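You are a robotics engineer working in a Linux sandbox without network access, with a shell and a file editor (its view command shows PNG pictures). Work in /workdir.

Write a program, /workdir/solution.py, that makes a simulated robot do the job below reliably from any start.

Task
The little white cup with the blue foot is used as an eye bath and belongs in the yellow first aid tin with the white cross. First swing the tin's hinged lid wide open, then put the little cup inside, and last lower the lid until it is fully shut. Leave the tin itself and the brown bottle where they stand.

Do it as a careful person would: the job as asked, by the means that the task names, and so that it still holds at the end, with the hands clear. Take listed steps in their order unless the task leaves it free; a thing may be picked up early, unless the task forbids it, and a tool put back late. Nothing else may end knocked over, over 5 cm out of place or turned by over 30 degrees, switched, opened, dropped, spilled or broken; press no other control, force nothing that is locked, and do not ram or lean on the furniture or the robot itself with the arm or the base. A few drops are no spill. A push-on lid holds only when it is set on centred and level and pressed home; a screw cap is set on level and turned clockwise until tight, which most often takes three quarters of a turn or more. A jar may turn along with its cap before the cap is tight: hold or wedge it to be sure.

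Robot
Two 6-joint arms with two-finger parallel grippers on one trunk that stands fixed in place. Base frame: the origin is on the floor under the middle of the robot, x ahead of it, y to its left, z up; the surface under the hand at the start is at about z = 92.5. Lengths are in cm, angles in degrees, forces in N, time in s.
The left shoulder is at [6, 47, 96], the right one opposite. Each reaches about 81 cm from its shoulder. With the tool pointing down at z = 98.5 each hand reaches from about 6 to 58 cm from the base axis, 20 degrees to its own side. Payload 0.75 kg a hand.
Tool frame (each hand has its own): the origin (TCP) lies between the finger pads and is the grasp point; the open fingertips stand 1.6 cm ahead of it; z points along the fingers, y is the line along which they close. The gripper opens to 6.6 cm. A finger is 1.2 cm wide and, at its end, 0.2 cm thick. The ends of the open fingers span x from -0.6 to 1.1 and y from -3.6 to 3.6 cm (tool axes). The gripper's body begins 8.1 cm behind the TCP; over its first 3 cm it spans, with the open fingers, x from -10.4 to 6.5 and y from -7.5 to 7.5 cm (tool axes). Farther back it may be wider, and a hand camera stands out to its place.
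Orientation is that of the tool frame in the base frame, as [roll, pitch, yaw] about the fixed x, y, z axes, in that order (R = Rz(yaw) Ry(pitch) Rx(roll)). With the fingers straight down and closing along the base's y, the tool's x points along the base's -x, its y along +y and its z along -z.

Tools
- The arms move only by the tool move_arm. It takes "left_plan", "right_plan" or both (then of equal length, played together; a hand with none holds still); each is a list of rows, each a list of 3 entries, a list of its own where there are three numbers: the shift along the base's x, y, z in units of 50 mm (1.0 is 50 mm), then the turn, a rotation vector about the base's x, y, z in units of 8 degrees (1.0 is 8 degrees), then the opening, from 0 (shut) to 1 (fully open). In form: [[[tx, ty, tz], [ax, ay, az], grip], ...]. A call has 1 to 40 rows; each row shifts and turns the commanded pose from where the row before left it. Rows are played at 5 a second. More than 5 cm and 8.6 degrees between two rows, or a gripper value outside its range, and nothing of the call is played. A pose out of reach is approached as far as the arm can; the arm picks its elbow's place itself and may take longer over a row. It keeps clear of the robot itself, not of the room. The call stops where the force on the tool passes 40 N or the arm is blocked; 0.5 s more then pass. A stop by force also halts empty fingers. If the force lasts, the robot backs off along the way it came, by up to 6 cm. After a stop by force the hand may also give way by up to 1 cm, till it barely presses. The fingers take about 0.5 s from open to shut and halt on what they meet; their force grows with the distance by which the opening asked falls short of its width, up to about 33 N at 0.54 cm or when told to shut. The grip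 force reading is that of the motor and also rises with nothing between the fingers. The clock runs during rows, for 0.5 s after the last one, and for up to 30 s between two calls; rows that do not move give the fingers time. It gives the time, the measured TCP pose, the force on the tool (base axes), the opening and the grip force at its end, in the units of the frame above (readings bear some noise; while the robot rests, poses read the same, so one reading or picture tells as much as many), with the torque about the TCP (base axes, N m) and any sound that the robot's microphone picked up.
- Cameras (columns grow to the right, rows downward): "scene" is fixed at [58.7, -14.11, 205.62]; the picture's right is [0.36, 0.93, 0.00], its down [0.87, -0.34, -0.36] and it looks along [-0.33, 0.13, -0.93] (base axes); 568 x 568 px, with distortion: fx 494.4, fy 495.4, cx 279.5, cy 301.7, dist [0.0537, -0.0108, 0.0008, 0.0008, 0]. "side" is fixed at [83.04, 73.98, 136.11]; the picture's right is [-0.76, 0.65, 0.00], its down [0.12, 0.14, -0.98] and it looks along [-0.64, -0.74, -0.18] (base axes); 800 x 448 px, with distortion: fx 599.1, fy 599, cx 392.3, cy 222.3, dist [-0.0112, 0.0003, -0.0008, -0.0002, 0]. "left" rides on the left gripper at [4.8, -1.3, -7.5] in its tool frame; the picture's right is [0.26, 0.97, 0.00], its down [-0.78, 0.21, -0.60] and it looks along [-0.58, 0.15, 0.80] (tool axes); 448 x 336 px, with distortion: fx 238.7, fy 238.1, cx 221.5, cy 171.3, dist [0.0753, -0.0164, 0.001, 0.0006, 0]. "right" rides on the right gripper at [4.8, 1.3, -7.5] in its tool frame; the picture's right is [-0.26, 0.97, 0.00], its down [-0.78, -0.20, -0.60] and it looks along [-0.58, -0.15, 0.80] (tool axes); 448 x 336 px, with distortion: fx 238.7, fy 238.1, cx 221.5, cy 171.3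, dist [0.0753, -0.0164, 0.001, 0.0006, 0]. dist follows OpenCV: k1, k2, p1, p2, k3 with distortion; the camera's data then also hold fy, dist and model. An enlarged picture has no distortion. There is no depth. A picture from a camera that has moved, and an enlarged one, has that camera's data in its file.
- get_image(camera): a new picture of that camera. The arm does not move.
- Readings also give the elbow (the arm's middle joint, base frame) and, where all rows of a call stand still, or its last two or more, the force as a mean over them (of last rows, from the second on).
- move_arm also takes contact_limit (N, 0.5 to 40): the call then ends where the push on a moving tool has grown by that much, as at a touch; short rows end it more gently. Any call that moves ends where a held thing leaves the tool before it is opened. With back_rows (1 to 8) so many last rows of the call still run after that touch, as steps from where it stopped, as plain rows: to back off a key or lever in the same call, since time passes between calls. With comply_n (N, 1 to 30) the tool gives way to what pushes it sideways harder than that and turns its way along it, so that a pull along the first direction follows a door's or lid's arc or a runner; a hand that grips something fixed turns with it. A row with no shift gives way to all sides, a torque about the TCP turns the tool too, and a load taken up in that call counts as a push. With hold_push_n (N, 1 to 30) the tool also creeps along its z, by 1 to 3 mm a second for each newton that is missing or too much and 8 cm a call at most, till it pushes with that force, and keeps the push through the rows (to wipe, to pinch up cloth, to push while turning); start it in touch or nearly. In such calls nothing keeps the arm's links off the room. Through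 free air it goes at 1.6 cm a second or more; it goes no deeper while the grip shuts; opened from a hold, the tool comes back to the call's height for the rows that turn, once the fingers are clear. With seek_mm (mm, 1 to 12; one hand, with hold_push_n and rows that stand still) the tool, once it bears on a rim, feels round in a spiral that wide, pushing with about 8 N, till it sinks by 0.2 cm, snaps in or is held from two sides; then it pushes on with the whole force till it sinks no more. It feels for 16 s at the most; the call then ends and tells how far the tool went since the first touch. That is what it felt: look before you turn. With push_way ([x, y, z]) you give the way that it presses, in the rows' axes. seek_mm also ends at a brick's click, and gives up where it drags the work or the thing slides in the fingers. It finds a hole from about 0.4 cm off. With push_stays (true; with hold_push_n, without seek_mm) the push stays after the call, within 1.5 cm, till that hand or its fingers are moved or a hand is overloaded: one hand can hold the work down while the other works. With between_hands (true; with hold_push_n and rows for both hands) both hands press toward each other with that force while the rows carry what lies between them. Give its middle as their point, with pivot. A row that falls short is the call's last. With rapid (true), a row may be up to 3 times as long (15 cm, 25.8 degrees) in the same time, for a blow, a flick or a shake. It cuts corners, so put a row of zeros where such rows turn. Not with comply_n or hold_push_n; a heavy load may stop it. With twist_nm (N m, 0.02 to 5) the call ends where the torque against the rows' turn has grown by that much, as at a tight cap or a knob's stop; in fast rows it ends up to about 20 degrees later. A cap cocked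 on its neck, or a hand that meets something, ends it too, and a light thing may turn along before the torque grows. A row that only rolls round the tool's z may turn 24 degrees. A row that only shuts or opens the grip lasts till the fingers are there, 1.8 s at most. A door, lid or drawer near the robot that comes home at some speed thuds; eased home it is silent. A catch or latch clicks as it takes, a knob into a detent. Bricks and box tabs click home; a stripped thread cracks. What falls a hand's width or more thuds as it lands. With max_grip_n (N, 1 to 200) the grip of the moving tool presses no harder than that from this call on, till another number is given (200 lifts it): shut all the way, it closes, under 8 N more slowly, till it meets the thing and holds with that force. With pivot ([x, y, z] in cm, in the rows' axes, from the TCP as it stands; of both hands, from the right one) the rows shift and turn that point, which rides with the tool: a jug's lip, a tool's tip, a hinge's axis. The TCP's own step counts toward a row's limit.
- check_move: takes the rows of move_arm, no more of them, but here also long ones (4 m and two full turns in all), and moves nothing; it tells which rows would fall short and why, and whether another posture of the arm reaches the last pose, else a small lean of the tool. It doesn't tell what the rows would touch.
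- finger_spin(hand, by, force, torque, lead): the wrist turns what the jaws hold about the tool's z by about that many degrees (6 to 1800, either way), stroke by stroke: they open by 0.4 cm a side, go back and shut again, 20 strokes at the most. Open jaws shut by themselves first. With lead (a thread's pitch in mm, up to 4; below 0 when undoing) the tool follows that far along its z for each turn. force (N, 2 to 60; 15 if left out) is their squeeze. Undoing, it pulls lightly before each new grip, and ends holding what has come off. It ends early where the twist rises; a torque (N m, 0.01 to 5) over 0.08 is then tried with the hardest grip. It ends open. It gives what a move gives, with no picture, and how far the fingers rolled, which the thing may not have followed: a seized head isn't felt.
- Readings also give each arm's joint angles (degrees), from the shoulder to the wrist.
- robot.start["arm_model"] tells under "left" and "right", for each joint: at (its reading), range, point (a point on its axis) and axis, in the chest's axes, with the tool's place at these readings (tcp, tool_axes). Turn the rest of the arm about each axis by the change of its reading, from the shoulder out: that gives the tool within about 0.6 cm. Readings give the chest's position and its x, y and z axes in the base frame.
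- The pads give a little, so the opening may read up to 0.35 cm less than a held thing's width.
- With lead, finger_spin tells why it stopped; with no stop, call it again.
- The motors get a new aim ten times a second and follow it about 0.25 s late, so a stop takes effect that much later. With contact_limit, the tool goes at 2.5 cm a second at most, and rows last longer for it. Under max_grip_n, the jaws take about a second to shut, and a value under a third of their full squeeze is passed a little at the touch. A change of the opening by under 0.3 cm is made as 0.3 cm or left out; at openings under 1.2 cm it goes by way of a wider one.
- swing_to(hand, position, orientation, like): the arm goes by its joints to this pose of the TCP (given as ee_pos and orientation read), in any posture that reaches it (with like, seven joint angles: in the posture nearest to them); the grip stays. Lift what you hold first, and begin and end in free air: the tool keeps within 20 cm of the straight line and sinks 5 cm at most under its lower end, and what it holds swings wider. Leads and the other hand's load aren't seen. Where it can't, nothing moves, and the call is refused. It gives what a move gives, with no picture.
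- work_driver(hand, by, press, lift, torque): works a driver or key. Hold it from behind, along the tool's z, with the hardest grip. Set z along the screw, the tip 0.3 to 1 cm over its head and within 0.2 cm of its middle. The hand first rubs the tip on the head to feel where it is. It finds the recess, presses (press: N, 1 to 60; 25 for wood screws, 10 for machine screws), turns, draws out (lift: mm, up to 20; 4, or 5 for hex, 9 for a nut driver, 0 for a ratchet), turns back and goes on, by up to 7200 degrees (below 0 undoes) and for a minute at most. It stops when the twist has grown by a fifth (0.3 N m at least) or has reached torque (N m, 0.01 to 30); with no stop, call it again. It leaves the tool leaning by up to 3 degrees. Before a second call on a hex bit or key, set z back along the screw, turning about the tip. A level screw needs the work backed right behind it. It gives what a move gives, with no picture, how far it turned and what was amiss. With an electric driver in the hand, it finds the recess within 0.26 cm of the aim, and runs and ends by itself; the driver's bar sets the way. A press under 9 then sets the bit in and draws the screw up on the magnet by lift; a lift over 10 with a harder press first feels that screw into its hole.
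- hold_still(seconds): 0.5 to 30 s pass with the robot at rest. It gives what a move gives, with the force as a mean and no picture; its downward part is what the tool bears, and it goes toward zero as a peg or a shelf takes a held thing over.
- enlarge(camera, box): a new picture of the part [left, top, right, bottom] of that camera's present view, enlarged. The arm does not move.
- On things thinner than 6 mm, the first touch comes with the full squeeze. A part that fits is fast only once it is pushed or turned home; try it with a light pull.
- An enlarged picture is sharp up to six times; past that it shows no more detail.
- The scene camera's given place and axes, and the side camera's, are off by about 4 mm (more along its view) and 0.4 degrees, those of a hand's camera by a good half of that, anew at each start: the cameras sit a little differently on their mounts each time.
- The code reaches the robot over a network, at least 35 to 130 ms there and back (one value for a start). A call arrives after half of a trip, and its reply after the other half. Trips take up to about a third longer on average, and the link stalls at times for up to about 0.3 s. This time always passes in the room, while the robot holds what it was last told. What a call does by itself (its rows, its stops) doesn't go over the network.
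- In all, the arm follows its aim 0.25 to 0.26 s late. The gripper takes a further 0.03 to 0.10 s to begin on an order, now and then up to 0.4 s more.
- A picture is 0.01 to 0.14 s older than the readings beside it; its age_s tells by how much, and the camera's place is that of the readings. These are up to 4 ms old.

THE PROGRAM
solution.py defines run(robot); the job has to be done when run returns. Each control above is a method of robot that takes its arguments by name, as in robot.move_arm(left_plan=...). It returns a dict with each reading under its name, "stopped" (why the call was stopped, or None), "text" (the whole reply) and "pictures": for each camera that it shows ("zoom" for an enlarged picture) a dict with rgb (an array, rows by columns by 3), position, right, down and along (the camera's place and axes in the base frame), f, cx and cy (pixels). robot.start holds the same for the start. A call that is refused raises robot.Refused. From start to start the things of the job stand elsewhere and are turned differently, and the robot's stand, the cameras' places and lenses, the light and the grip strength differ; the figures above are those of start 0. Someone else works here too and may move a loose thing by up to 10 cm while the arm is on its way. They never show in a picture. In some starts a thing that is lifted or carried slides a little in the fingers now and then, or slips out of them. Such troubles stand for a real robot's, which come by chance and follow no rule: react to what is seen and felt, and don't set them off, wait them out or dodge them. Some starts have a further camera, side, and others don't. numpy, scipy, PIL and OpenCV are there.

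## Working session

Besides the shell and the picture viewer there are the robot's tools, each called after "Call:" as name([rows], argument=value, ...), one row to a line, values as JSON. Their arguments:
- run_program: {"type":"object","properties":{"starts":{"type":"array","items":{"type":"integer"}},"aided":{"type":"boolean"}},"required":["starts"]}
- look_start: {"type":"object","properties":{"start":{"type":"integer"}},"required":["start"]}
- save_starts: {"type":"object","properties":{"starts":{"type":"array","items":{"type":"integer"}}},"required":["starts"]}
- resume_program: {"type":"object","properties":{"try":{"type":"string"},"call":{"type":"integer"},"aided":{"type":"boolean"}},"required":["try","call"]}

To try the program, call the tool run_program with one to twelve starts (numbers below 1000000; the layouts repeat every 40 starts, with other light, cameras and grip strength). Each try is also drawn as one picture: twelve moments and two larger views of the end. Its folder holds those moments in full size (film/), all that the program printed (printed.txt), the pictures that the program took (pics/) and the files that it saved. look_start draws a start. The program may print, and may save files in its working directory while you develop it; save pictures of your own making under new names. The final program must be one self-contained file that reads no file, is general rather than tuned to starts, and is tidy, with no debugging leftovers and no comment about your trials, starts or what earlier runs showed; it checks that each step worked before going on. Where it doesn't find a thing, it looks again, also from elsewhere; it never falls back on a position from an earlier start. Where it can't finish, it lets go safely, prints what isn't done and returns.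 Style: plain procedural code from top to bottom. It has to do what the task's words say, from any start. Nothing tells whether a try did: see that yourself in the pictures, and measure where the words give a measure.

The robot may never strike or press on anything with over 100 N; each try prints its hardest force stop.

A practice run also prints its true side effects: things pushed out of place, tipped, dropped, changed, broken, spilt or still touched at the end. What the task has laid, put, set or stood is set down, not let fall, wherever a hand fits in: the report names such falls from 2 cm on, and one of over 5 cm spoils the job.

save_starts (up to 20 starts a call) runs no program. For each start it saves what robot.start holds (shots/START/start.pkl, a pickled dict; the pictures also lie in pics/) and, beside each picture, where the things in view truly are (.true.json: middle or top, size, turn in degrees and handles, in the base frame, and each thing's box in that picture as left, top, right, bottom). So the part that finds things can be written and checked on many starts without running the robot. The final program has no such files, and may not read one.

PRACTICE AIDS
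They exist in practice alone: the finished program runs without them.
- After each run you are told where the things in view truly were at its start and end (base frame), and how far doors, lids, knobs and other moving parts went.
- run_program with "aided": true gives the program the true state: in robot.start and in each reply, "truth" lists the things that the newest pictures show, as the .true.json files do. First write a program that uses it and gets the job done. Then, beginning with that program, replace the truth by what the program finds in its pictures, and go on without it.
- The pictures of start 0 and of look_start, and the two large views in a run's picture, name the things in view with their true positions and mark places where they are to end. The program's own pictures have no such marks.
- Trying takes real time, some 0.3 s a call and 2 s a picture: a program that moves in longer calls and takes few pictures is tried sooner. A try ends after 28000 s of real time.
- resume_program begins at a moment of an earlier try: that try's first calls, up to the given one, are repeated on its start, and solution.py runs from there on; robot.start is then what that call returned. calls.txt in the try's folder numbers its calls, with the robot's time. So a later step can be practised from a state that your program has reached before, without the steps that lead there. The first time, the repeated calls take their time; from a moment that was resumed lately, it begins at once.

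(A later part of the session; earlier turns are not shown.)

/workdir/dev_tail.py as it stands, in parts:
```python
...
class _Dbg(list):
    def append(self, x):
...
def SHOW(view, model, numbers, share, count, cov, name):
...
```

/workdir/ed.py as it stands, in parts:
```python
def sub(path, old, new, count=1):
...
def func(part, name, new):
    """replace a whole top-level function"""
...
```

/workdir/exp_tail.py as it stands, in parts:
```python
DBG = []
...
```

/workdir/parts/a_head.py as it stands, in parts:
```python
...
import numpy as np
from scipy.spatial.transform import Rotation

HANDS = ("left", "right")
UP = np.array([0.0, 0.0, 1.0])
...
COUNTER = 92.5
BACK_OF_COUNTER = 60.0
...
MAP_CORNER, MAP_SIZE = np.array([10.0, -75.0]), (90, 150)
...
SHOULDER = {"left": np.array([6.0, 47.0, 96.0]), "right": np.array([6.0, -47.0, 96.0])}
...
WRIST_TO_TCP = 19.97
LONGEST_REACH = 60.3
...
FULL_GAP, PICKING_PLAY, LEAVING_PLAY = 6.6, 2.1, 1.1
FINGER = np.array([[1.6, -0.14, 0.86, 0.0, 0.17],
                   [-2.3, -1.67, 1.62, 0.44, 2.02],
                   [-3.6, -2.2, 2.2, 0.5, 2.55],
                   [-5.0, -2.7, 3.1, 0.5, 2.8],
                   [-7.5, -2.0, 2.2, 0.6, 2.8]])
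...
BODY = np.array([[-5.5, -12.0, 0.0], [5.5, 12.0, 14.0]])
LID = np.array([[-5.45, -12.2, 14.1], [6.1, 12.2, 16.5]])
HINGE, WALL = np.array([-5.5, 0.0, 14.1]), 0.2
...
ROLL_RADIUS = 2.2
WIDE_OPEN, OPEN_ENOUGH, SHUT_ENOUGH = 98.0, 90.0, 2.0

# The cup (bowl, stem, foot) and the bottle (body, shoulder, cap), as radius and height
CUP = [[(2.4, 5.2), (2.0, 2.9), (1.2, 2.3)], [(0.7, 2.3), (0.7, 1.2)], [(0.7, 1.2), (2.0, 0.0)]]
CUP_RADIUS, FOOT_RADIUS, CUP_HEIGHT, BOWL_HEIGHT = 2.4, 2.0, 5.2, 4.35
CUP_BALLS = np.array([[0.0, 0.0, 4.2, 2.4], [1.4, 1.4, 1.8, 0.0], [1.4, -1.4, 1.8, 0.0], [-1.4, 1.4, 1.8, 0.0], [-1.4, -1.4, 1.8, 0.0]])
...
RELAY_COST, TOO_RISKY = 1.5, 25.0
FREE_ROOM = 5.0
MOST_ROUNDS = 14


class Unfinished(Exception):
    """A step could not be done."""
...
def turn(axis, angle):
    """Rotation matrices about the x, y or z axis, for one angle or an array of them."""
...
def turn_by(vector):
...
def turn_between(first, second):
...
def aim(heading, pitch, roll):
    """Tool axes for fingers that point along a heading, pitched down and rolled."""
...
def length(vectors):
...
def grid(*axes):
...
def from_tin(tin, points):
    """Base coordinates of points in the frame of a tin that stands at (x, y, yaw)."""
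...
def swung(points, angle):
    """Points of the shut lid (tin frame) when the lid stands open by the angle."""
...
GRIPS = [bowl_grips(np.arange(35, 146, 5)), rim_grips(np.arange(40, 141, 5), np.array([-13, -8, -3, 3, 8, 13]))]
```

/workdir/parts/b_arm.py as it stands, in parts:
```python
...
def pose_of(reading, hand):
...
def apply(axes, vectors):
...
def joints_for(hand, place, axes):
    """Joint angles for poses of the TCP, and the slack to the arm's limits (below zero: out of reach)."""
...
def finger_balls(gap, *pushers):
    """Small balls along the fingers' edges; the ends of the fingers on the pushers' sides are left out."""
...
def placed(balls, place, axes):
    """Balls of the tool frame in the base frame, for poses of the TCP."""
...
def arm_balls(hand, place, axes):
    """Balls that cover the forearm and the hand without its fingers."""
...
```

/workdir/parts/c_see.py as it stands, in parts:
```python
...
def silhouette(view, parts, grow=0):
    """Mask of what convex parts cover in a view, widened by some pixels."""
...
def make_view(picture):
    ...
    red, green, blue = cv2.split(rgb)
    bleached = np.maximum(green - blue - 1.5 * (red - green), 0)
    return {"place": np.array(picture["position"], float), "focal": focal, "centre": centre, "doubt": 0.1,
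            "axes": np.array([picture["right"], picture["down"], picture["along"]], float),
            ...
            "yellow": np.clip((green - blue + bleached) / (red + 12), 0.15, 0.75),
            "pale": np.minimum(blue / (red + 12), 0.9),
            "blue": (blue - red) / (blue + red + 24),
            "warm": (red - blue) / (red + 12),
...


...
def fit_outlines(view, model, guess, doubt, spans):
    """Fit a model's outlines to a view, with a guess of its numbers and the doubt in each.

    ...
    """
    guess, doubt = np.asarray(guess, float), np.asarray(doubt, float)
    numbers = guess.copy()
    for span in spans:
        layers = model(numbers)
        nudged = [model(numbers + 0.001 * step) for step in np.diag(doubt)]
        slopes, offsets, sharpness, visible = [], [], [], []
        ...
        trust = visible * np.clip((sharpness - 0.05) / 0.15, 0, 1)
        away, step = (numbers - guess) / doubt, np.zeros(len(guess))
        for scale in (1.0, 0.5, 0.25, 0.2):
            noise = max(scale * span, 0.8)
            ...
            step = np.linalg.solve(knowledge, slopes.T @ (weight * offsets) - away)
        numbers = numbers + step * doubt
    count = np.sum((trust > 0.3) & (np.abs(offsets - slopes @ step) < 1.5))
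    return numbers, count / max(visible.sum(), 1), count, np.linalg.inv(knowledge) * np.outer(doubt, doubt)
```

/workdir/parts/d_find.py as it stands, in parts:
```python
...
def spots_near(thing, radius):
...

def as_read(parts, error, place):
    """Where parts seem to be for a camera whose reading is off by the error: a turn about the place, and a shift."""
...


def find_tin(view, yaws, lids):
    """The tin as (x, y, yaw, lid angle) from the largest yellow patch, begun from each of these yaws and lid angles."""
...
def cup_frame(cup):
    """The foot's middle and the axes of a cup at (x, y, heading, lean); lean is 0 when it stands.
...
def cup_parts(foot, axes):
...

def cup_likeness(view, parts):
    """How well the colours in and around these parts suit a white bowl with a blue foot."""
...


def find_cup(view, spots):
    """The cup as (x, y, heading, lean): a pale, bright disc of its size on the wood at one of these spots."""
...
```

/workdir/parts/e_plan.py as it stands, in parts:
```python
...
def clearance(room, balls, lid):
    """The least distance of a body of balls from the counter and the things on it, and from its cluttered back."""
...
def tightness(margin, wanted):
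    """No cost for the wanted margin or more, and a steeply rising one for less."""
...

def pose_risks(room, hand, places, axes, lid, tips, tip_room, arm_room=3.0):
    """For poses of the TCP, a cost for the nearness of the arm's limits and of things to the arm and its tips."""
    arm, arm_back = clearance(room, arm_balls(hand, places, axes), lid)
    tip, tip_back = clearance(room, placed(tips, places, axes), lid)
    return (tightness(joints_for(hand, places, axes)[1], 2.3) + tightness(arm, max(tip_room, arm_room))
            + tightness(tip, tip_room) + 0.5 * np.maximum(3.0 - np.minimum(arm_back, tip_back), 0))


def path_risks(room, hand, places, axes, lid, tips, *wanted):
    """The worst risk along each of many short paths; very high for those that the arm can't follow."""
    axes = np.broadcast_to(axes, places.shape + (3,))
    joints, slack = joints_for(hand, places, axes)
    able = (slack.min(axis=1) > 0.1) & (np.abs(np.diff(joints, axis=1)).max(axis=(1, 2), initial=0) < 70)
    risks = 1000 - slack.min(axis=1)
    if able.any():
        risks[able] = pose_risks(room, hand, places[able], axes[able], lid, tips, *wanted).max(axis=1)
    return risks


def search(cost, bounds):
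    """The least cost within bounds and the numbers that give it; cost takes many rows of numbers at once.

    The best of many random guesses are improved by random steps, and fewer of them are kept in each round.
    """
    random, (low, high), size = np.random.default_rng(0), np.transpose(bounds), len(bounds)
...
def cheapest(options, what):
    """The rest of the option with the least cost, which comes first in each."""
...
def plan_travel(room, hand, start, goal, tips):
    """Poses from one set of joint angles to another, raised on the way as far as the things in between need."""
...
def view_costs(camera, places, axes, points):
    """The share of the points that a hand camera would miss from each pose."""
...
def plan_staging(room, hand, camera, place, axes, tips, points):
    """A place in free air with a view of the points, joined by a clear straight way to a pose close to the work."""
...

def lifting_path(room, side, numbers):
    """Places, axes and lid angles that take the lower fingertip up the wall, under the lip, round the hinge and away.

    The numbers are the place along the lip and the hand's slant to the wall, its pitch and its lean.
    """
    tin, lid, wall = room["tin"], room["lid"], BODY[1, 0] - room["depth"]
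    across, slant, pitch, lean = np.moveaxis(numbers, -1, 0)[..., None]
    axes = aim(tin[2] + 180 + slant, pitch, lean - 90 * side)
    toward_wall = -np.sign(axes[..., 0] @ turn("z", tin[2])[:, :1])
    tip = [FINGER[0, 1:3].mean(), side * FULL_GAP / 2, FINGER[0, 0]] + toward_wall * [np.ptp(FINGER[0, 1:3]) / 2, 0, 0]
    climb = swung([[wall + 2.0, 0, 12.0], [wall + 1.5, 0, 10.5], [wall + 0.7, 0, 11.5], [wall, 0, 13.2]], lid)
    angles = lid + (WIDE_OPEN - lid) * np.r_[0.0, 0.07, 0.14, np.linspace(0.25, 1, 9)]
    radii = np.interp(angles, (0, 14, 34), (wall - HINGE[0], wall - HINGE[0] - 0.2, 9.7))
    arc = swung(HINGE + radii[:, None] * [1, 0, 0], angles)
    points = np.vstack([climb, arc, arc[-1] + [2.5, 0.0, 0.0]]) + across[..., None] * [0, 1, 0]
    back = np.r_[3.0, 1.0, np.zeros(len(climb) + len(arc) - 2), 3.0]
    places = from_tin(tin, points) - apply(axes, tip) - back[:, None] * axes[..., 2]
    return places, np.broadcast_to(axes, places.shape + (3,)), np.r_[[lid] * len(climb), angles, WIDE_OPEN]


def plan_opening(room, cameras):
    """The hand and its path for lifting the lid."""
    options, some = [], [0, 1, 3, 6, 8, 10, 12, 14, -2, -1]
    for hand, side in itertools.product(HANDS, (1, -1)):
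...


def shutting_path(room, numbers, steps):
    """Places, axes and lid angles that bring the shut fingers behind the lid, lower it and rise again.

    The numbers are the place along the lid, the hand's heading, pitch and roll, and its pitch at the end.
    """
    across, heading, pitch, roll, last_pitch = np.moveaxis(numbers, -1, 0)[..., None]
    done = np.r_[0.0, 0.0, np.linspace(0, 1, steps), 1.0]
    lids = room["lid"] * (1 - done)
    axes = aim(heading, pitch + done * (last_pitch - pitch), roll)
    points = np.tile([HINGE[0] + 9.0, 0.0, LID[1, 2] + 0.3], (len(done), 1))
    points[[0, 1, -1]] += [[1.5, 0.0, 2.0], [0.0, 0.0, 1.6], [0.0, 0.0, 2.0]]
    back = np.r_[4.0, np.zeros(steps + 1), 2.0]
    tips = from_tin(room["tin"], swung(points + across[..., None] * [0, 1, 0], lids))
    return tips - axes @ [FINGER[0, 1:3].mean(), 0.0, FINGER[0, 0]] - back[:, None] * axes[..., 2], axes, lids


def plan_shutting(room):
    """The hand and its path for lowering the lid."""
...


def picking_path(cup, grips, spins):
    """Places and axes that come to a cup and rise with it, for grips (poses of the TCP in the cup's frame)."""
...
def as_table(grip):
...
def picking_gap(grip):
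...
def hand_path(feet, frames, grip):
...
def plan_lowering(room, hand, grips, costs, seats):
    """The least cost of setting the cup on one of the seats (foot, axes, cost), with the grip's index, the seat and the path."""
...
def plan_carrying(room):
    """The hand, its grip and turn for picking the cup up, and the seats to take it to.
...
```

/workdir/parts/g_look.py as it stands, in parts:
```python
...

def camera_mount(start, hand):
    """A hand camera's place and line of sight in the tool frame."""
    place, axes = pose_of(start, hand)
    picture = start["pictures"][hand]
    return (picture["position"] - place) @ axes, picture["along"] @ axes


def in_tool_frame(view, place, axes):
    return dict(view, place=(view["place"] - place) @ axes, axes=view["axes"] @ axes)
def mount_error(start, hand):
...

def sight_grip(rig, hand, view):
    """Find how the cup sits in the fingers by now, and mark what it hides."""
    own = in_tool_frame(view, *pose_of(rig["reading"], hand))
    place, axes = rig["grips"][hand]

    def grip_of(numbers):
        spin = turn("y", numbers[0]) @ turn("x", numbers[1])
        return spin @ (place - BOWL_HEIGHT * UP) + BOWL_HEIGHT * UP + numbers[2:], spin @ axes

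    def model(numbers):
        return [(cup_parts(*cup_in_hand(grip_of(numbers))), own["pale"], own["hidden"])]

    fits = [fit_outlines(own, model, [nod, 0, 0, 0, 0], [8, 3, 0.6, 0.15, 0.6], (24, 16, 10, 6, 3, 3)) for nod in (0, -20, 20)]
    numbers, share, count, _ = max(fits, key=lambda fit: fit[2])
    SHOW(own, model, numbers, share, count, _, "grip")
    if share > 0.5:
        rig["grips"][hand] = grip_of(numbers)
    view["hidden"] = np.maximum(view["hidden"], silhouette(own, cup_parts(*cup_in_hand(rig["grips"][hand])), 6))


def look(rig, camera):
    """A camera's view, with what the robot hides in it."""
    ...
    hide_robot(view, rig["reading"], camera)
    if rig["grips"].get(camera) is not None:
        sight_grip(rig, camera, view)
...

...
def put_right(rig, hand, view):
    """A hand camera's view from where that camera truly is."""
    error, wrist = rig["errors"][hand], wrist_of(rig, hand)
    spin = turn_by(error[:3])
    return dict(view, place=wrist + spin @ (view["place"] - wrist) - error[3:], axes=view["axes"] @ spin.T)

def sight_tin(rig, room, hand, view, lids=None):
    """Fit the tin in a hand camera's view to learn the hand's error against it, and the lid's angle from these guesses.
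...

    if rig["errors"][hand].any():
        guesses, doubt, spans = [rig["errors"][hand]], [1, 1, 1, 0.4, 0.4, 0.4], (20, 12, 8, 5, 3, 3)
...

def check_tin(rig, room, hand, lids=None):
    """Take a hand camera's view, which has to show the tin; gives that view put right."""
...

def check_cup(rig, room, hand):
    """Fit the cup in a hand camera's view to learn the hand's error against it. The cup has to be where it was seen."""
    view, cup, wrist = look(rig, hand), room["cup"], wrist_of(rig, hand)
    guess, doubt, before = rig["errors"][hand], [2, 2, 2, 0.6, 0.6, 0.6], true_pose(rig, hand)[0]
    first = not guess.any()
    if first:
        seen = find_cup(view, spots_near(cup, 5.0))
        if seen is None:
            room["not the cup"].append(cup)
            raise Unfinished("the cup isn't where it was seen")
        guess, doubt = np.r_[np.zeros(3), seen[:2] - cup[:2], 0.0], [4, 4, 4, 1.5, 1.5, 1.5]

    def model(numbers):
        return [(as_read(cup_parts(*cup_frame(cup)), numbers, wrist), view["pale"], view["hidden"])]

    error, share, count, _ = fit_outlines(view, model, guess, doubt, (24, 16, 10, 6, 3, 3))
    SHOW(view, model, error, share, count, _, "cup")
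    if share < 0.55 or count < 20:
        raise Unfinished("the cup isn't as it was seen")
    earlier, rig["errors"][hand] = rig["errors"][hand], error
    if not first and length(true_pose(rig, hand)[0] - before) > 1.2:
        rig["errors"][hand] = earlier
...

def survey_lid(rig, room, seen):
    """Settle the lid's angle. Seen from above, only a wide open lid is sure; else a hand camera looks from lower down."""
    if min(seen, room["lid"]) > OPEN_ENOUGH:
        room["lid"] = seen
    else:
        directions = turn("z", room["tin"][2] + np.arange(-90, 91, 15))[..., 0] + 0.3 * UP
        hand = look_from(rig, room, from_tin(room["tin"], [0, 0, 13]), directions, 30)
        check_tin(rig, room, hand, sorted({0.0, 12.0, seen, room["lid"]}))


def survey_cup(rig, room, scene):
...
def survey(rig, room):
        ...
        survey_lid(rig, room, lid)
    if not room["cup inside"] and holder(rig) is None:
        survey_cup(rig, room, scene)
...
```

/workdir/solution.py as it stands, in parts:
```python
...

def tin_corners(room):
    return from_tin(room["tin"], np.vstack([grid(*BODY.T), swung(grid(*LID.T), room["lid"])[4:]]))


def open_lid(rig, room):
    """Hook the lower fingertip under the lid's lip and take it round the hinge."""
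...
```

View /workdir/v/m.png

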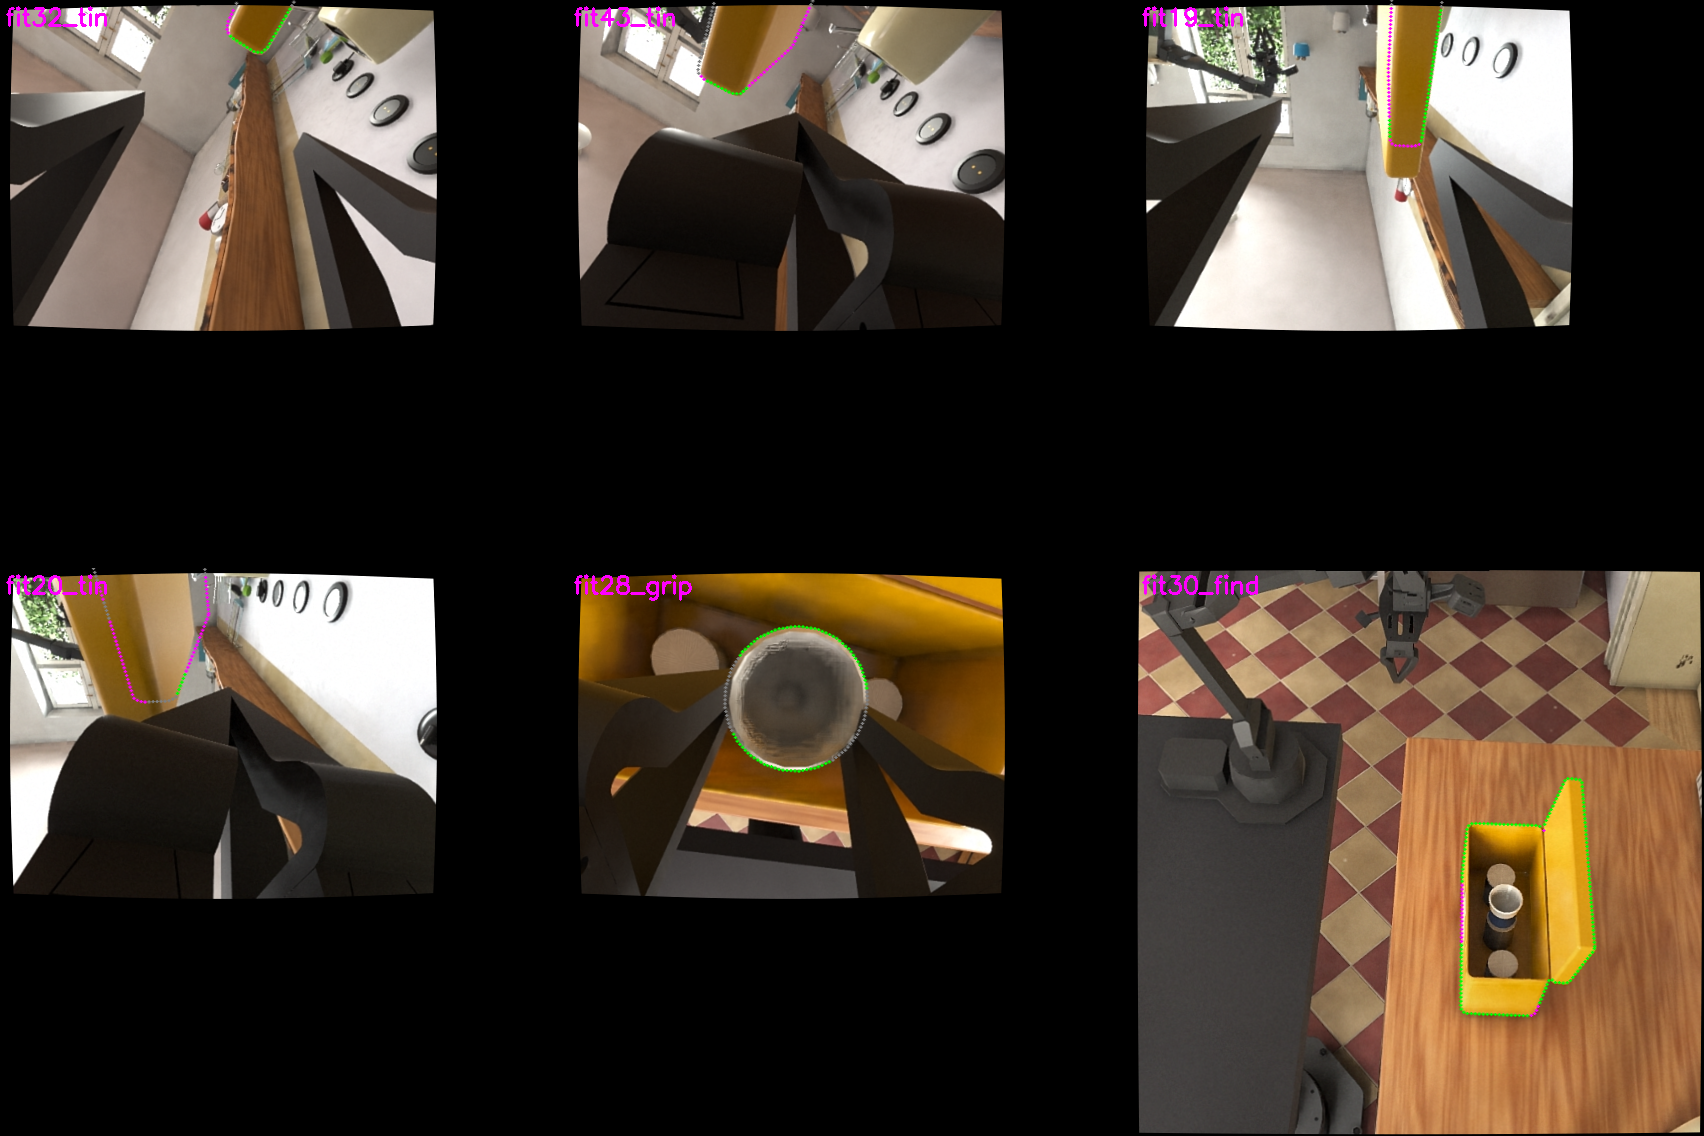

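```bash
cd /workdir
python3 - <<'EOF'
from ed import *
# ---- seeing
sub("c", """            "pale": np.minimum(blue / (red + 12), 0.9),
""", """            "pale": pale, "white": pale + 0.3 * np.log(blue + 12),
""")
sub("c", """    bleached = np.maximum(green - blue - 1.5 * (red - green), 0)
""", """    bleached, pale = np.maximum(green - blue - 1.5 * (red - green), 0), np.minimum(blue / (red + 12), 0.9)
""")
sub("c", '''with a guess of its numbers and the doubt in each.''', '''with a guess of its numbers and the doubt in each (or their covariance).''')
sub("c", """    guess, doubt = np.asarray(guess, float), np.asarray(doubt, float)
    numbers = guess.copy()
""", """    root = np.linalg.cholesky(doubt) if np.ndim(doubt) == 2 else np.diag(doubt)
    numbers, away = np.array(guess, float), np.zeros(len(guess))
""")
sub("c", "for step in np.diag(doubt)]", "for step in root.T]")
sub("c", "        away, step = (numbers - guess) / doubt, np.zeros(len(guess))\n", "        step = np.zeros(len(guess))\n")
sub("c", "        numbers = numbers + step * doubt\n", "        numbers, away = numbers + root @ step, away + step\n")
sub("c", "np.linalg.inv(knowledge) * np.outer(doubt, doubt)", "root @ np.linalg.inv(knowledge) @ root.T")
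sub("d", '''def cup_likeness(''', '''def cup_layers(view, parts):
    """The white bowl, and the blue foot as far as it shows beside the bowl and the stem."""
    return [(parts[:1], view["white"], view["hidden"]),
            (parts[2:], view["blue"], np.maximum(view["hidden"], silhouette(view, parts[:2], 2)))]


def cup_likeness(''')

# ---- planning
func("e", "pose_risks", '''
def pose_risks(room, hand, places, axes, lid, tips, tip_room, arm_room=3.0):
    """For poses of the TCP, a cost for the nearness of the arm's limits and of things to the arm and its tips."""
    arm, arm_back = clearance(room, arm_balls(hand, places, axes), lid)
    tip, tip_back = clearance(room, placed(tips, places, axes), lid)
    return (tightness(joints_for(hand, places + room["shift"], axes)[1], room["slack"]) + tightness(arm, max(tip_room, arm_room))
            + tightness(tip, tip_room) + 0.5 * np.maximum(3.0 - np.minimum(arm_back, tip_back), 0))
''')
func("e", "path_risks", '''
def path_risks(room, hand, places, axes, lid, tips, *wanted):
    """The worst risk along each of many short paths; very high for those that the arm can't follow.

    A path costs more for each time that the hand has failed while it was turned about the same way.
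    """
    axes = np.broadcast_to(axes, places.shape + (3,))
    joints, slack = joints_for(hand, places + room["shift"], axes)
    able = (slack.min(axis=1) > 0.1) & (np.abs(np.diff(joints, axis=1)).max(axis=(1, 2), initial=0) < 70)
    risks = 1000 - slack.min(axis=1)
    if able.any():
        risks[able] = pose_risks(room, hand, places[able], axes[able], lid, tips, *wanted).max(axis=1)
    for failed_hand, failed_axes in room["failures"]:
        risks += (failed_hand == hand) * (np.sum(axes[:, 0] * failed_axes, axis=(1, 2)) > 2.85)
    return risks
''')
func("e", "lifting_path", '''
def lifting_path(room, side, numbers):
    """Places, axes and lid angles that take the lower fingertip up the wall, under the lip, round the hinge and away.

    Once the lid has a start, the tip lets go of it to reach farther in, since sliding on it would drag the tin.
    The numbers are the place along the lip and the hand's slant to the wall, its pitch and its lean.
    """
    tin, lid, wall = room["tin"], room["lid"], BODY[1, 0] - room["depth"]
    across, slant, pitch, lean = np.moveaxis(numbers, -1, 0)[..., None]
    axes = aim(tin[2] + 180 + slant, pitch, lean - 90 * side)
    toward_wall = -np.sign(axes[..., 0] @ turn("z", tin[2])[:, :1])
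    tip = [FINGER[0, 1:3].mean(), side * FULL_GAP / 2, FINGER[0, 0]] + toward_wall * [np.ptp(FINGER[0, 1:3]) / 2, 0, 0]
    climb = swung([[wall + 2.0, 0, 12.0], [wall + 1.5, 0, 10.5], [wall + 0.7, 0, 11.5], [wall, 0, 13.2]], lid)
    angles = lid + (WIDE_OPEN - lid) * np.r_[0.0, 0.07, 0.14, 0.26, 0.2, 0.2, np.linspace(0.3, 1, 7)]
    radii = np.r_[wall - HINGE[0] - np.array([0.0, 0.1, 0.2, 0.3, 0.3]), [LIFTING_RADIUS] * 8]
    arc = swung(HINGE + radii[:, None] * [1, 0, 0], angles)
    points = np.vstack([climb, arc, arc[-1] + [2.5, 0.0, 0.0]]) + across[..., None] * [0, 1, 0]
    back = np.r_[3.0, 1.0, np.zeros(len(climb) + len(arc) - 2), 3.0]
    places = from_tin(tin, points) - apply(axes, tip) - back[:, None] * axes[..., 2]
    return places, np.broadcast_to(axes, places.shape + (3,)), np.maximum.accumulate(np.r_[[lid] * len(climb), angles, lid])
''')
sub("e", "options, some = [], [0, 1, 3, 6, 8, 10, 12, 14, -2, -1]", "options, some = [], [0, 1, 3, 6, 9, 11, 13, 15, -2, -1]")
func("e", "shutting_path", '''
def shutting_path(room, numbers, steps):
    """Places, axes and lid angles that bring the shut fingers behind the lid, lower it and rise again.

    The numbers are the place along the lid, the hand's heading, pitch and roll, and its pitch at the end.
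    """
    across, heading, pitch, roll, last_pitch = np.moveaxis(numbers, -1, 0)[..., None]
    done = np.r_[0.0, 0.0, np.linspace(0, 1, steps), 1.0]
    lids = room["lid"] * (1 - done)
    axes = aim(heading, pitch + done * (last_pitch - pitch), roll)
    points = np.tile([HINGE[0] + 9.0, 0.0, LID[1, 2] + 0.3], (len(done), 1))
    points[[0, 1, -1]] += [[1.5, 0.0, 2.0], [0.0, 0.0, 1.6], [0.0, 0.0, 2.0]]
    back = np.r_[4.0, np.zeros(steps + 1), 2.0]
    tips = from_tin(room["tin"], swung(points + across[..., None] * [0, 1, 0], lids))
    return tips - axes @ [FINGER[0, 1:3].mean(), 0.0, FINGER[0, 0]] - back[:, None] * axes[..., 2], axes, lids
''')
func("e", "plan_shutting", '''
def plan_shutting(room, cameras):
    """The hand and its path for lowering the lid."""
    options = []
    for hand in HANDS:
        def cost(numbers):
            across, _, pitch, _, last_pitch = numbers.T
            places, axes, lids = shutting_path(room, numbers, 5)
            return (path_risks(room, hand, places, axes, lids, finger_balls(0.0, 1, -1), 0.8)
                    + 3 * view_costs(cameras[hand], places[:, 0] - 4 * axes[:, 0, :, 2] + 4 * UP, axes[:, 0], tin_corners(room))
                    + 0.5 * (across / 9) ** 4 + 0.5 * (1 - last_pitch / 90) ** 2 + 0.5 * ((last_pitch - pitch) / 45) ** 2)
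        least, numbers = search(cost, [(-10, 10), (-135, 135), (0, 90), (-240, 240), (30, 90)])
        options.append((least, hand, *shutting_path(room, numbers, 11)))
        DBG.append((hand, least, numbers))
    return cheapest(options, "the back of the lid")
''')
sub("d", "def as_read(", '''def tin_corners(room):
    return from_tin(room["tin"], np.vstack([grid(*BODY.T), swung(grid(*LID.T), room["lid"])[4:]]))


def as_read(''')
sub("a", "WIDE_OPEN, OPEN_ENOUGH, SHUT_ENOUGH = 98.0, 90.0, 2.0\n", "WIDE_OPEN, OPEN_ENOUGH, SHUT_ENOUGH = 98.0, 90.0, 2.0\nLIFTING_RADIUS = 9.7\n")
sub("a", "FREE_ROOM = 5.0\n", "FREE_ROOM = 5.0\nERROR_DOUBT = np.diag([3.5, 3.5, 3.5, 1.2, 1.2, 1.0]) ** 2\n")
EOF
cat > parts/f_move.py <<'EOF'
# ---------------------------------------------------------------- moving

def holds_cup(rig, hand):
    return rig["held"] is not None and rig["held"]["hand"] == hand


def command(rig, hand, poses, rest=0):
    """Lead the tool through poses, counted from where it is read, so that each call also takes up the arm's sag."""
    place, axes = pose_of(rig["reading"], hand)
    grip, rows = rig["gaps"][hand] / FULL_GAP, []
    for next_place, next_axes in poses:
        shift, spin = next_place - place, turn_between(axes, next_axes)
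        count = int(max(length(shift) / 3.5, length(spin) / 7.5)) + 1
        rows += [[(shift / count / 5).tolist(), (spin / count / 8).tolist(), grip]] * count
        place, axes = next_place, next_axes
    rows += [[[0.0] * 3, [0.0] * 3, grip]] * rest
    for first in range(0, len(rows), 40):
        rig["reading"] = rig["robot"].move_arm(**{hand + "_plan": rows[first:first + 40]})
        if holds_cup(rig, hand) and rig["reading"][hand + "_gripper_width"] < 0.25 * rig["held"]["grip"][2]:
            rig["held"] = None
            raise Unfinished("the cup slipped out of the fingers")
        if rig["reading"]["stopped"]:
            raise Unfinished(f"the {hand} arm was stopped ({rig['reading']['stopped']})")


def set_gap(rig, hand, gap):
    rig["gaps"][hand] = min(gap, FULL_GAP)
    command(rig, hand, [], rest=4)
    return rig["reading"][hand + "_gripper_width"]


def off_by(rig, hand, place, axes):
    """How far the tool is read from a pose, with five degrees counted as a centimetre."""
    now_place, now_axes = pose_of(rig["reading"], hand)
    return np.hypot(length(place - now_place), length(turn_between(now_axes, axes)) / 5)


def settle(rig, hand, place, axes, tolerance):
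    """Go to a pose and correct toward the tolerance, without building up a hard push on what may be in the way."""
    pushed = 0.0
    for _ in range(6):
        command(rig, hand, [(place, axes)])
        off = off_by(rig, hand, place, axes)
        pushed += off
        if off < tolerance or pushed > 3.0:
            break
    if off > 2.5:
        raise Unfinished(f"the {hand} arm doesn't get where it should")


def true_pose(rig, hand):
    """The working hand's pose after allowing for its error: a turn about its wrist, and a shift."""
    place, axes = pose_of(rig["reading"], hand)
    true_axes = turn_by(rig["error"][:3]) @ axes
    return place - rig["error"][3:] + WRIST_TO_TCP * (true_axes - axes)[:, 2], true_axes


def reading_for(rig, hand, place, axes):
    """The reading at which the hand truly has this pose; at full stretch it is leaned a little toward the shoulder."""
    read_axes = turn_by(-rig["error"][:3]) @ axes
    place = place + rig["error"][3:] + WRIST_TO_TCP * (read_axes - axes)[:, 2]
    for _ in range(12):
        wrist = place - WRIST_TO_TCP * read_axes[:, 2] - SHOULDER[hand]
        if length(wrist) > LONGEST_REACH - 0.1:
            about = np.cross(read_axes[:, 2], wrist)
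            read_axes = turn_by(0.5 * about / length(about)) @ read_axes
    return place, read_axes


def creep(rig, hand, places, axes, step, tolerance):
    """Go through true poses in short straight steps, catching up at each of them."""
    place, now_axes = true_pose(rig, hand)
    for next_place, next_axes in zip(places, np.broadcast_to(axes, (len(places), 3, 3))):
        shift, spin = next_place - place, turn_between(now_axes, next_axes)
        count = int(max(length(shift), length(spin) / 5) / step) + 1
        for share in np.arange(1, count + 1) / count:
            settle(rig, hand, *reading_for(rig, hand, place + share * shift, turn_by(share * spin) @ now_axes), tolerance)
        place, now_axes = next_place, next_axes


def touch_down(rig, hand):
    """Lower the hand in small steps until it has borne on something for five of them, then ease the push."""
    heights = []
    while len(heights) < 6 or (heights[-6] - heights[-1] > 0.3 and len(heights) < 30):
        place, axes = pose_of(rig["reading"], hand)
        command(rig, hand, [(place - 0.25 * UP, axes)])
        heights.append(pose_of(rig["reading"], hand)[0][2])
    DBG.append(("heights", np.array(heights)))
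    place, axes = pose_of(rig["reading"], hand)
    command(rig, hand, [(place + 0.8 * UP, axes)])


def cup_in_hand(grip):
    """The cup's foot and axes in the tool frame, for a grip (the TCP's pose in the cup's frame)."""
    return -grip[0] @ grip[1], grip[1].T


def tips_of(rig, hand):
    """Balls that cover a hand's fingers and what they hold."""
    fingers = finger_balls(rig["reading"][hand + "_gripper_width"])
    if not holds_cup(rig, hand):
        return fingers
    return np.vstack([fingers, placed(np.vstack([CUP_BALLS, [0.0, 0.0, 1.0, FOOT_RADIUS]]), *cup_in_hand(rig["held"]["grip"]))])


def travel(rig, room, hand, place, axes):
    """Go to a pose in free air on a way that keeps clear of everything. The hand's error is unknown after that."""
    rig["error"], rig["sighting"] = np.zeros(6), None
    for _ in range(3):
        start, goal = (joints_for(hand, *pose)[0] for pose in (pose_of(rig["reading"], hand), (place, axes)))
        poses = plan_travel(room, hand, start, goal, tips_of(rig, hand))
        way = np.cumsum([0] + [length(b[0] - a[0]) / 2 + length(turn_between(a[1], b[1])) / 5 for a, b in zip(poses, poses[1:])])
        command(rig, hand, [poses[k] for k in np.flatnonzero(np.diff(way // 1)) + 1] + [(place, axes)], rest=1)
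        if off_by(rig, hand, place, axes) < 4:
            return settle(rig, hand, place, axes, 0.7)
    raise Unfinished(f"the {hand} arm doesn't get where it should")


def park(rig, room, hands=HANDS):
    """Take hands back to where they began, out of the cameras' way, and open them if they are empty."""
    for hand in hands:
        place, axes = pose_of(rig["robot"].start, hand)
        if off_by(rig, hand, place, axes) > 3:
            travel(rig, room, hand, place, axes)
        if not holds_cup(rig, hand) and rig["gaps"][hand] < FULL_GAP:
            set_gap(rig, hand, FULL_GAP)


def go(rig, room, hand, place, axes):
    """Bring one hand to a pose in free air, with the other one out of its way."""
    park(rig, room, [other for other in HANDS if other != hand])
    travel(rig, room, hand, place, axes)


def come_near(rig, room, hand, place, axes, points):
    """Bring a hand to free air near a pose at the work, with these points in its camera's view."""
    go(rig, room, hand, plan_staging(room, hand, rig["cameras"][hand], place, axes, tips_of(rig, hand), points), axes)
    rig["at work"] = hand


def withdraw(rig, room):
    """Draw the hand that is at the work straight back into free air."""
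    hand = rig["at work"]
    if hand is not None:
        place, axes = true_pose(rig, hand)
        creep(rig, hand, [plan_staging(room, hand, rig["cameras"][hand], place, axes, tips_of(rig, hand), None)], axes, 2.5, 1.2)
        rig["at work"] = None


EOF
python3 - <<'EOF'
from ed import *
func("g", "camera_mount", '''
def camera_mount(start, hand):
    """A hand camera's place in the tool frame, and its line of sight past the fingers."""
    place, axes = pose_of(start, hand)
    picture = start["pictures"][hand]
    sight = np.array(picture["along"]) - 0.15 * np.array(picture["down"])
    return (picture["position"] - place) @ axes, sight @ axes / length(sight)
''')
func("g", "sight_grip", '''
def sight_grip(rig, hand, view):
    """Find how the cup sits in the fingers by now, and mark what it hides. It counts as shifted only on good grounds."""
    own = in_tool_frame(view, *pose_of(rig["reading"], hand))
    place, axes, width = rig["held"]["grip"]

    def grip_of(numbers):
        spin = turn("y", numbers[0]) @ turn("x", numbers[1])
        return spin @ (place - BOWL_HEIGHT * UP) + BOWL_HEIGHT * UP + numbers[2:], spin @ axes, width

    def model(numbers):
        return cup_layers(own, cup_parts(*cup_in_hand(grip_of(numbers))))

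    fits = [fit_outlines(own, model, np.zeros(5), [0.5, 0.5, 0.03, 0.03, 0.03], (3,))]
    fits += [fit_outlines(own, model, [nod, 0, 0, 0, 0], [4, 2, 0.6, 0.3, 0.6], (24, 16, 10, 6, 3, 3)) for nod in (0, -20, 20)]
    numbers, share, count, _ = fits[np.argmax([fit[2] * weight for fit, weight in zip(fits, (1.15, 1.0, 0.75, 0.75))])]
    SHOW(own, model, numbers, share, count, _, "grip")
    if share > 0.5:
        rig["held"]["grip"] = grip_of(numbers)
    view["hidden"] = np.maximum(view["hidden"], silhouette(own, cup_parts(*cup_in_hand(rig["held"]["grip"])), 6))
''')
sub("g", """    if rig["grips"].get(camera) is not None:""", """    if holds_cup(rig, camera):""")
sub("g", """    error, wrist = rig["errors"][hand], wrist_of(rig, hand)
    spin""", """    error, wrist = rig["error"], wrist_of(rig, hand)
    spin""")
sub("g", "def sight_tin(", '''def error_doubt(rig, hand):
    """The covariance of the working hand's error; it grows with the way that the hand has gone since the last sighting."""
    if rig["sighting"] is None:
        return ERROR_DOUBT
    covariance, pose = rig["sighting"]
    way = off_by(rig, hand, *pose)
    return 1.5 * covariance + np.diag(np.repeat([0.15 + 0.06 * way, 0.05 + 0.02 * way], 3) ** 2)


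def note_error(rig, hand, numbers, covariance):
    rig["error"], rig["sighting"] = numbers[:6], (covariance[:6, :6], pose_of(rig["reading"], hand))


def sight_tin(''')
s = open("parts/g_look.py").read()
i, j = s.index('    if rig["errors"][hand].any():'), s.index("def check_tin")
s = s[:i] + '''    guesses, spans = [rig["error"]], (28, 18, 12, 8, 5, 3, 3)
    if rig["sighting"] is None:
        guesses, spans = np.c_[np.vstack([np.zeros(3), 4.5 * np.eye(3), -4.5 * np.eye(3)]), np.zeros((7, 3))], (40, *spans)
    doubt = block_diag(error_doubt(rig, hand), (5.0 if lids else 1.0 if room["lid"] else 0.01) ** 2)
    fits = [fit_outlines(view, model, np.r_[guess, lid], doubt, spans) for guess in guesses for lid in lids or [room["lid"]]]
    numbers, share, count, covariance = max(fits, key=lambda fit: fit[1] * fit[2])
    SHOW(view, model, numbers, share, count, covariance, "tin")
    if share < 0.45 or count < (40 if rig["sighting"] is None else 20):
        return False
    note_error(rig, hand, numbers, covariance)
    if lids:
        room["lid"] = float(numbers[6]) if numbers[6] > SHUT_ENOUGH else 0.0
    return True


''' + s[j:]
open("parts/g_look.py", "w").write(s)
sub("a", "from scipy.spatial", "from scipy.linalg import block_diag\nfrom scipy.spatial")
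func("g", "check_cup", '''
def check_cup(rig, room, hand):
    """Fit the cup in a hand camera's view to learn the hand's error against it. The cup has to be where it was seen."""
    view, cup, wrist = look(rig, hand), room["cup"], wrist_of(rig, hand)
    guess = rig["error"]
    if rig["sighting"] is None:
        seen = find_cup(view, spots_near(cup, 5.0))
        if seen is None:
            room["not the cup"].append(cup)
            raise Unfinished("the cup isn't where it was seen")
        guess = np.r_[np.zeros(3), seen[:2] - cup[:2], 0.0]

    def model(numbers):
        return cup_layers(view, as_read(cup_parts(*cup_frame(cup)), numbers, wrist))

    error, share, count, covariance = fit_outlines(view, model, guess, error_doubt(rig, hand), (24, 16, 10, 6, 3, 3))
    SHOW(view, model, error, share, count, covariance, "cup")
    if share < 0.5 or count < 15:
        raise Unfinished("the cup isn't as it was seen")
    note_error(rig, hand, error, covariance)
''')
func("g", "survey_lid", '''
def survey_lid(rig, room, seen):
    """Settle the lid's angle. Seen from above, only a lid that stands up is sure; else a hand camera looks from lower down."""
    if min(seen, room["lid"]) > 65:
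        room["lid"] = seen
    else:
        directions = turn("z", room["tin"][2] + np.arange(-90, 91, 15))[..., 0] + 0.3 * UP
        hand = look_from(rig, room, from_tin(room["tin"], [0, 0, 13]), directions, 30)
        check_tin(rig, room, hand, sorted({0.0, 12.0, seen, room["lid"]}))
''')
sub("g", """    if not room["cup inside"] and holder(rig) is None:""", """    if not room["cup inside"]:""")
func("g", "holder", "")
s = open("parts/g_look.py").read().rstrip("\n") + "\n\n\n"; open("parts/g_look.py", "w").write(s)
EOF
tail -25 parts/g_look.py
cat > parts/h_job.py <<'EOF'
# ---------------------------------------------------------------- the job

def open_lid(rig, room):
    """Hook the lower fingertip under the lid's lip and take it round the hinge, till the lid is seen to stand wide open."""
    hand, places, axes, lids = plan_opening(room, rig["cameras"])
    come_near(rig, room, hand, places[0], axes[0], tin_corners(room))
    check_tin(rig, room, hand)
    nearly_shut = room["lid"] < 15
    for stretch, step, tolerance in ((slice(0, 2), 2.5, 0.6), (slice(2, 3), 0.5, 0.25)):
        creep(rig, hand, places[stretch], axes[stretch], step, tolerance)
        if not sight_tin(rig, room, hand, look(rig, hand)) and nearly_shut:
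            raise Unfinished("the hand camera has lost the tin")
    room["lid touched"] = True
    creep(rig, hand, places[3:7], axes[3:7], 0.5, 0.2)
    room["lid"] = lids[6]
    if nearly_shut:
        check_tin(rig, room, hand, [lids[0], lids[6]])
        if room["lid"] < lids[6] - 8:
            room["depth"] = min(room["depth"] + 0.25, 0.75)
            raise Unfinished("the fingertip missed the lid's lip")
    for place, tool_axes, room["lid"] in zip(places[7:-1], axes[7:-1], lids[7:-1]):
        creep(rig, hand, [place], tool_axes, 1.2, 0.5)
    seen = find_tin(look(rig, "scene"), room["tin"][2:], (80, WIDE_OPEN))
    if seen is not None and 2 < WIDE_OPEN - seen[3] < 15:
        rig["error"] = rig["error"] - np.r_[np.zeros(3), np.radians(WIDE_OPEN - seen[3]) * LIFTING_RADIUS * turn("z", seen[2])[:, 0]]
        creep(rig, hand, places[-2:-1], axes[-2:-1], 0.6, 0.3)
    creep(rig, hand, places[-1:], axes[-1:], 2.0, 0.8)
    withdraw(rig, room)


def pick_cup(rig, room):
    """Take the cup and lift it."""
    hand, grip, spin, seats = plan_carrying(room)
    places, axes = picking_path(room["cup"], grip, spin)
    come_near(rig, room, hand, places[0], axes, np.vstack(cup_parts(*cup_frame(room["cup"])))[::12])
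    check_cup(rig, room, hand)
    if picking_gap(grip) < FULL_GAP:
        set_gap(rig, hand, picking_gap(grip))
    for stretch, step, tolerance in ((slice(0, 2), 2.0, 0.3), (slice(2, 3), 0.8, 0.25)):
        creep(rig, hand, places[stretch], axes, step, tolerance)
        check_cup(rig, room, hand)
    creep(rig, hand, places[2:3], axes, 1.0, 0.2)
    if not 0.3 * grip[2] < set_gap(rig, hand, 0.0) < grip[2] + 1.2:
        set_gap(rig, hand, picking_gap(grip))
        raise Unfinished("the fingers missed the cup")
    rig["held"], room["cup"], room["cup carried"] = {"hand": hand, "grip": grip, "seats": seats}, None, True
    creep(rig, hand, places[3:], axes, 2.5, 1.0)
    look(rig, hand)
    withdraw(rig, room)


def plan_setting_down(rig, room, seats):
    """The best of the seats for the cup as it sits in the fingers, and its path down to it."""
    cost, _, seat, path = plan_lowering(room, rig["held"]["hand"], as_table(rig["held"]["grip"]), np.zeros((1, 1)), seats)
    if cost > TOO_RISKY:
        raise Unfinished("the cup can't be set down safely")
    return seat, path


def set_cup_down(rig, room, seats):
    """Lower the cup onto the best of the seats, looking again on the way, let go and leave as the hand came."""
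    hand = rig["held"]["hand"]
    seat, path = plan_setting_down(rig, room, seats)
    in_tin = seat[0][2] > COUNTER + 5
    places, axes = hand_path(*path, rig["held"]["grip"])
    come_near(rig, room, hand, places[0], axes[0], tin_corners(room) if in_tin else None)
    if in_tin:
        check_tin(rig, room, hand)
        creep(rig, hand, places[:1] + UP, axes[:1], 2.0, 0.5)
        check_tin(rig, room, hand)
        path = plan_again(rig, room, seat, axes[-1])
    planned = rig["held"]["grip"]
    for k in range(4):
        places, axes = hand_path(*path, rig["held"]["grip"])
        creep(rig, hand, places[k:k + 1], axes[k], 1.5, 0.2 if k == 3 else 0.4)
        if k > 1:
            view = look(rig, hand)
            if length(rig["held"]["grip"][0] - planned[0]) > 1.0 or length(turn_between(rig["held"]["grip"][1], planned[1])) > 10:
                raise Unfinished("the cup has shifted in the fingers")
            if in_tin:
                sight_tin(rig, room, hand, view)
    places, axes = hand_path(*path, rig["held"]["grip"])
    if in_tin:
        creep(rig, hand, places[3:], axes[3:], 0.6, 0.15)
    else:
        touch_down(rig, hand)
        room["cup"], room["cup carried"] = np.r_[seat[0][:2], 0, 0], False
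    rig["held"] = None
    set_gap(rig, hand, rig["reading"][hand + "_gripper_width"] + (LEAVING_PLAY if in_tin else PICKING_PLAY))
    creep(rig, hand, places[3:0:-1], axes[3:0:-1], 1.0, 0.4)
    withdraw(rig, room)


def plan_again(rig, room, seat, axes):
    """The path down to a seat, now that the hand's error is known and less of the arm's reach need be kept in reserve."""
    return plan_setting_down(rig, dict(room, shift=rig["error"][3:], slack=1.2, like=axes), [seat])[1]


def spots_to_stand(room, cost):
    return [(*cup_frame(np.r_[spot, 0, 0]), cost) for spot in room["free spots"]]


def carry_cup(rig, room):
    """Take the cup to where it is meant to go. The more often that fails, the sooner it is stood on the counter for a new grip."""
    if rig["held"] is None:
        pick_cup(rig, room)
        set_cup_down(rig, room, rig["held"]["seats"])
    else:
        set_cup_down(rig, room, rig["held"]["seats"] + spots_to_stand(room, 10.0 - 4 * len(room["failures"])))


def shut_lid(rig, room):
    """Push the lid round its hinge with the shut fingers, ease it home and press it lightly."""
    hand, places, axes, lids = plan_shutting(room, rig["cameras"])
    come_near(rig, room, hand, places[0], axes[0], tin_corners(room))
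    check_tin(rig, room, hand)
    set_gap(rig, hand, 0.0)
    creep(rig, hand, places[:1], axes[:1], 2.5, 0.6)
    sight_tin(rig, room, hand, look(rig, hand))
    for k in range(1, len(lids) - 1):
        if k == 1 or lids[k] > 9:
            room["lid"] = lids[k]
            creep(rig, hand, places[k:k + 1], axes[k], 1.5, 0.5)
    touch_down(rig, hand)
    room["lid"] = 0.0
    creep(rig, hand, places[-1:], axes[-1:], 2.5, 1.0)
    withdraw(rig, room)


def steps_left(rig, room):
    """The steps that are still to do, in their order."""
    steps = [(open_lid, "opening the lid"), (carry_cup, "putting the cup into the tin"), (shut_lid, "shutting the lid")]
    if room["cup inside"]:
        return steps[2:] if room["lid"] > SHUT_ENOUGH else []
    return steps[1:] if room["lid"] > OPEN_ENOUGH or rig["held"] else steps


def attempt(action, rig, room):
    """Run an action, and tell whether it got through."""
    try:
        action(rig, room)
    except (Unfinished, rig["robot"].Refused) as trouble:
        print("Trouble:", trouble)
        return False
    return True


def let_go(rig, room):
    """Stand a cup that is still in the hand on the counter."""
    if rig["held"] and len(room["free spots"]):
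        set_cup_down(rig, room, spots_to_stand(room, 0.0))


def run(robot):
    start = robot.start
    rig = {"robot": robot, "reading": start, "gaps": dict.fromkeys(HANDS, FULL_GAP), "held": None,
           "at work": None, "error": np.zeros(6), "sighting": None,
           "cameras": {hand: camera_mount(start, hand) for hand in HANDS},
           "mount errors": {hand: mount_error(start, hand) for hand in HANDS}}
    room = {"tin": None, "front known": False, "lid": 0.0, "lid touched": False, "depth": 0.0, "bottle": None,
            "cup": None, "cup carried": False, "cup inside": False, "not the cup": [],
            "clutter": BACK_OF_COUNTER - MAP_CORNER[0] - np.indices(MAP_SIZE, np.float32)[0], "free spots": [],
            "shift": np.zeros(3), "slack": 2.3, "like": None, "failures": []}
    steps = steps_left(rig, room)
    for _ in range(MOST_ROUNDS):
        if rig["held"] or attempt(survey, rig, room):
            steps = steps_left(rig, room)
            if not steps:
                break
            if attempt(steps[0][0], rig, room):
                room["failures"] = []
            elif rig["at work"]:
                room["failures"].append((rig["at work"], true_pose(rig, rig["at work"])[1]))
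        attempt(withdraw, rig, room)
    for action in (let_go, withdraw, park):
        attempt(action, rig, room)
    print("Not done: " + ", ".join(name for _, name in steps) if steps else "The cup is in the tin and the lid is shut.")
EOF
```

```text
    elif room["cup"] is None:
        room["cup"] = look_for(rig, room, scene, lambda view: find_cup(view, spots))
        if room["cup"] is None:
            room["not the cup"] = []
            raise Unfinished("the cup is nowhere to be seen")


def survey(rig, room):
    """With both hands out of the way, see where everything is and how far the job has got."""
    park(rig, room)
    scene = look(rig, "scene")
    lid = survey_tin(rig, room, scene)
    bottle = find_bottle(scene) if room["front known"] else look_for(rig, room, scene, find_bottle)
    room["bottle"] = room["bottle"] if bottle is None else bottle
    things = tin_parts(room["tin"], lid) + ([] if room["bottle"] is None else bottle_parts(room["bottle"]))
    cup = find_cup(scene, counter_spots(0.6))
    room["clutter"], room["free spots"] = counter_maps(scene, things + ([] if cup is None else cup_parts(*cup_frame(cup))))
    if not room["front known"]:
        survey_front(rig, room, scene)
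    if room["lid touched"]:
        survey_lid(rig, room, lid)
    if not room["cup inside"]:
        survey_cup(rig, room, scene)
```

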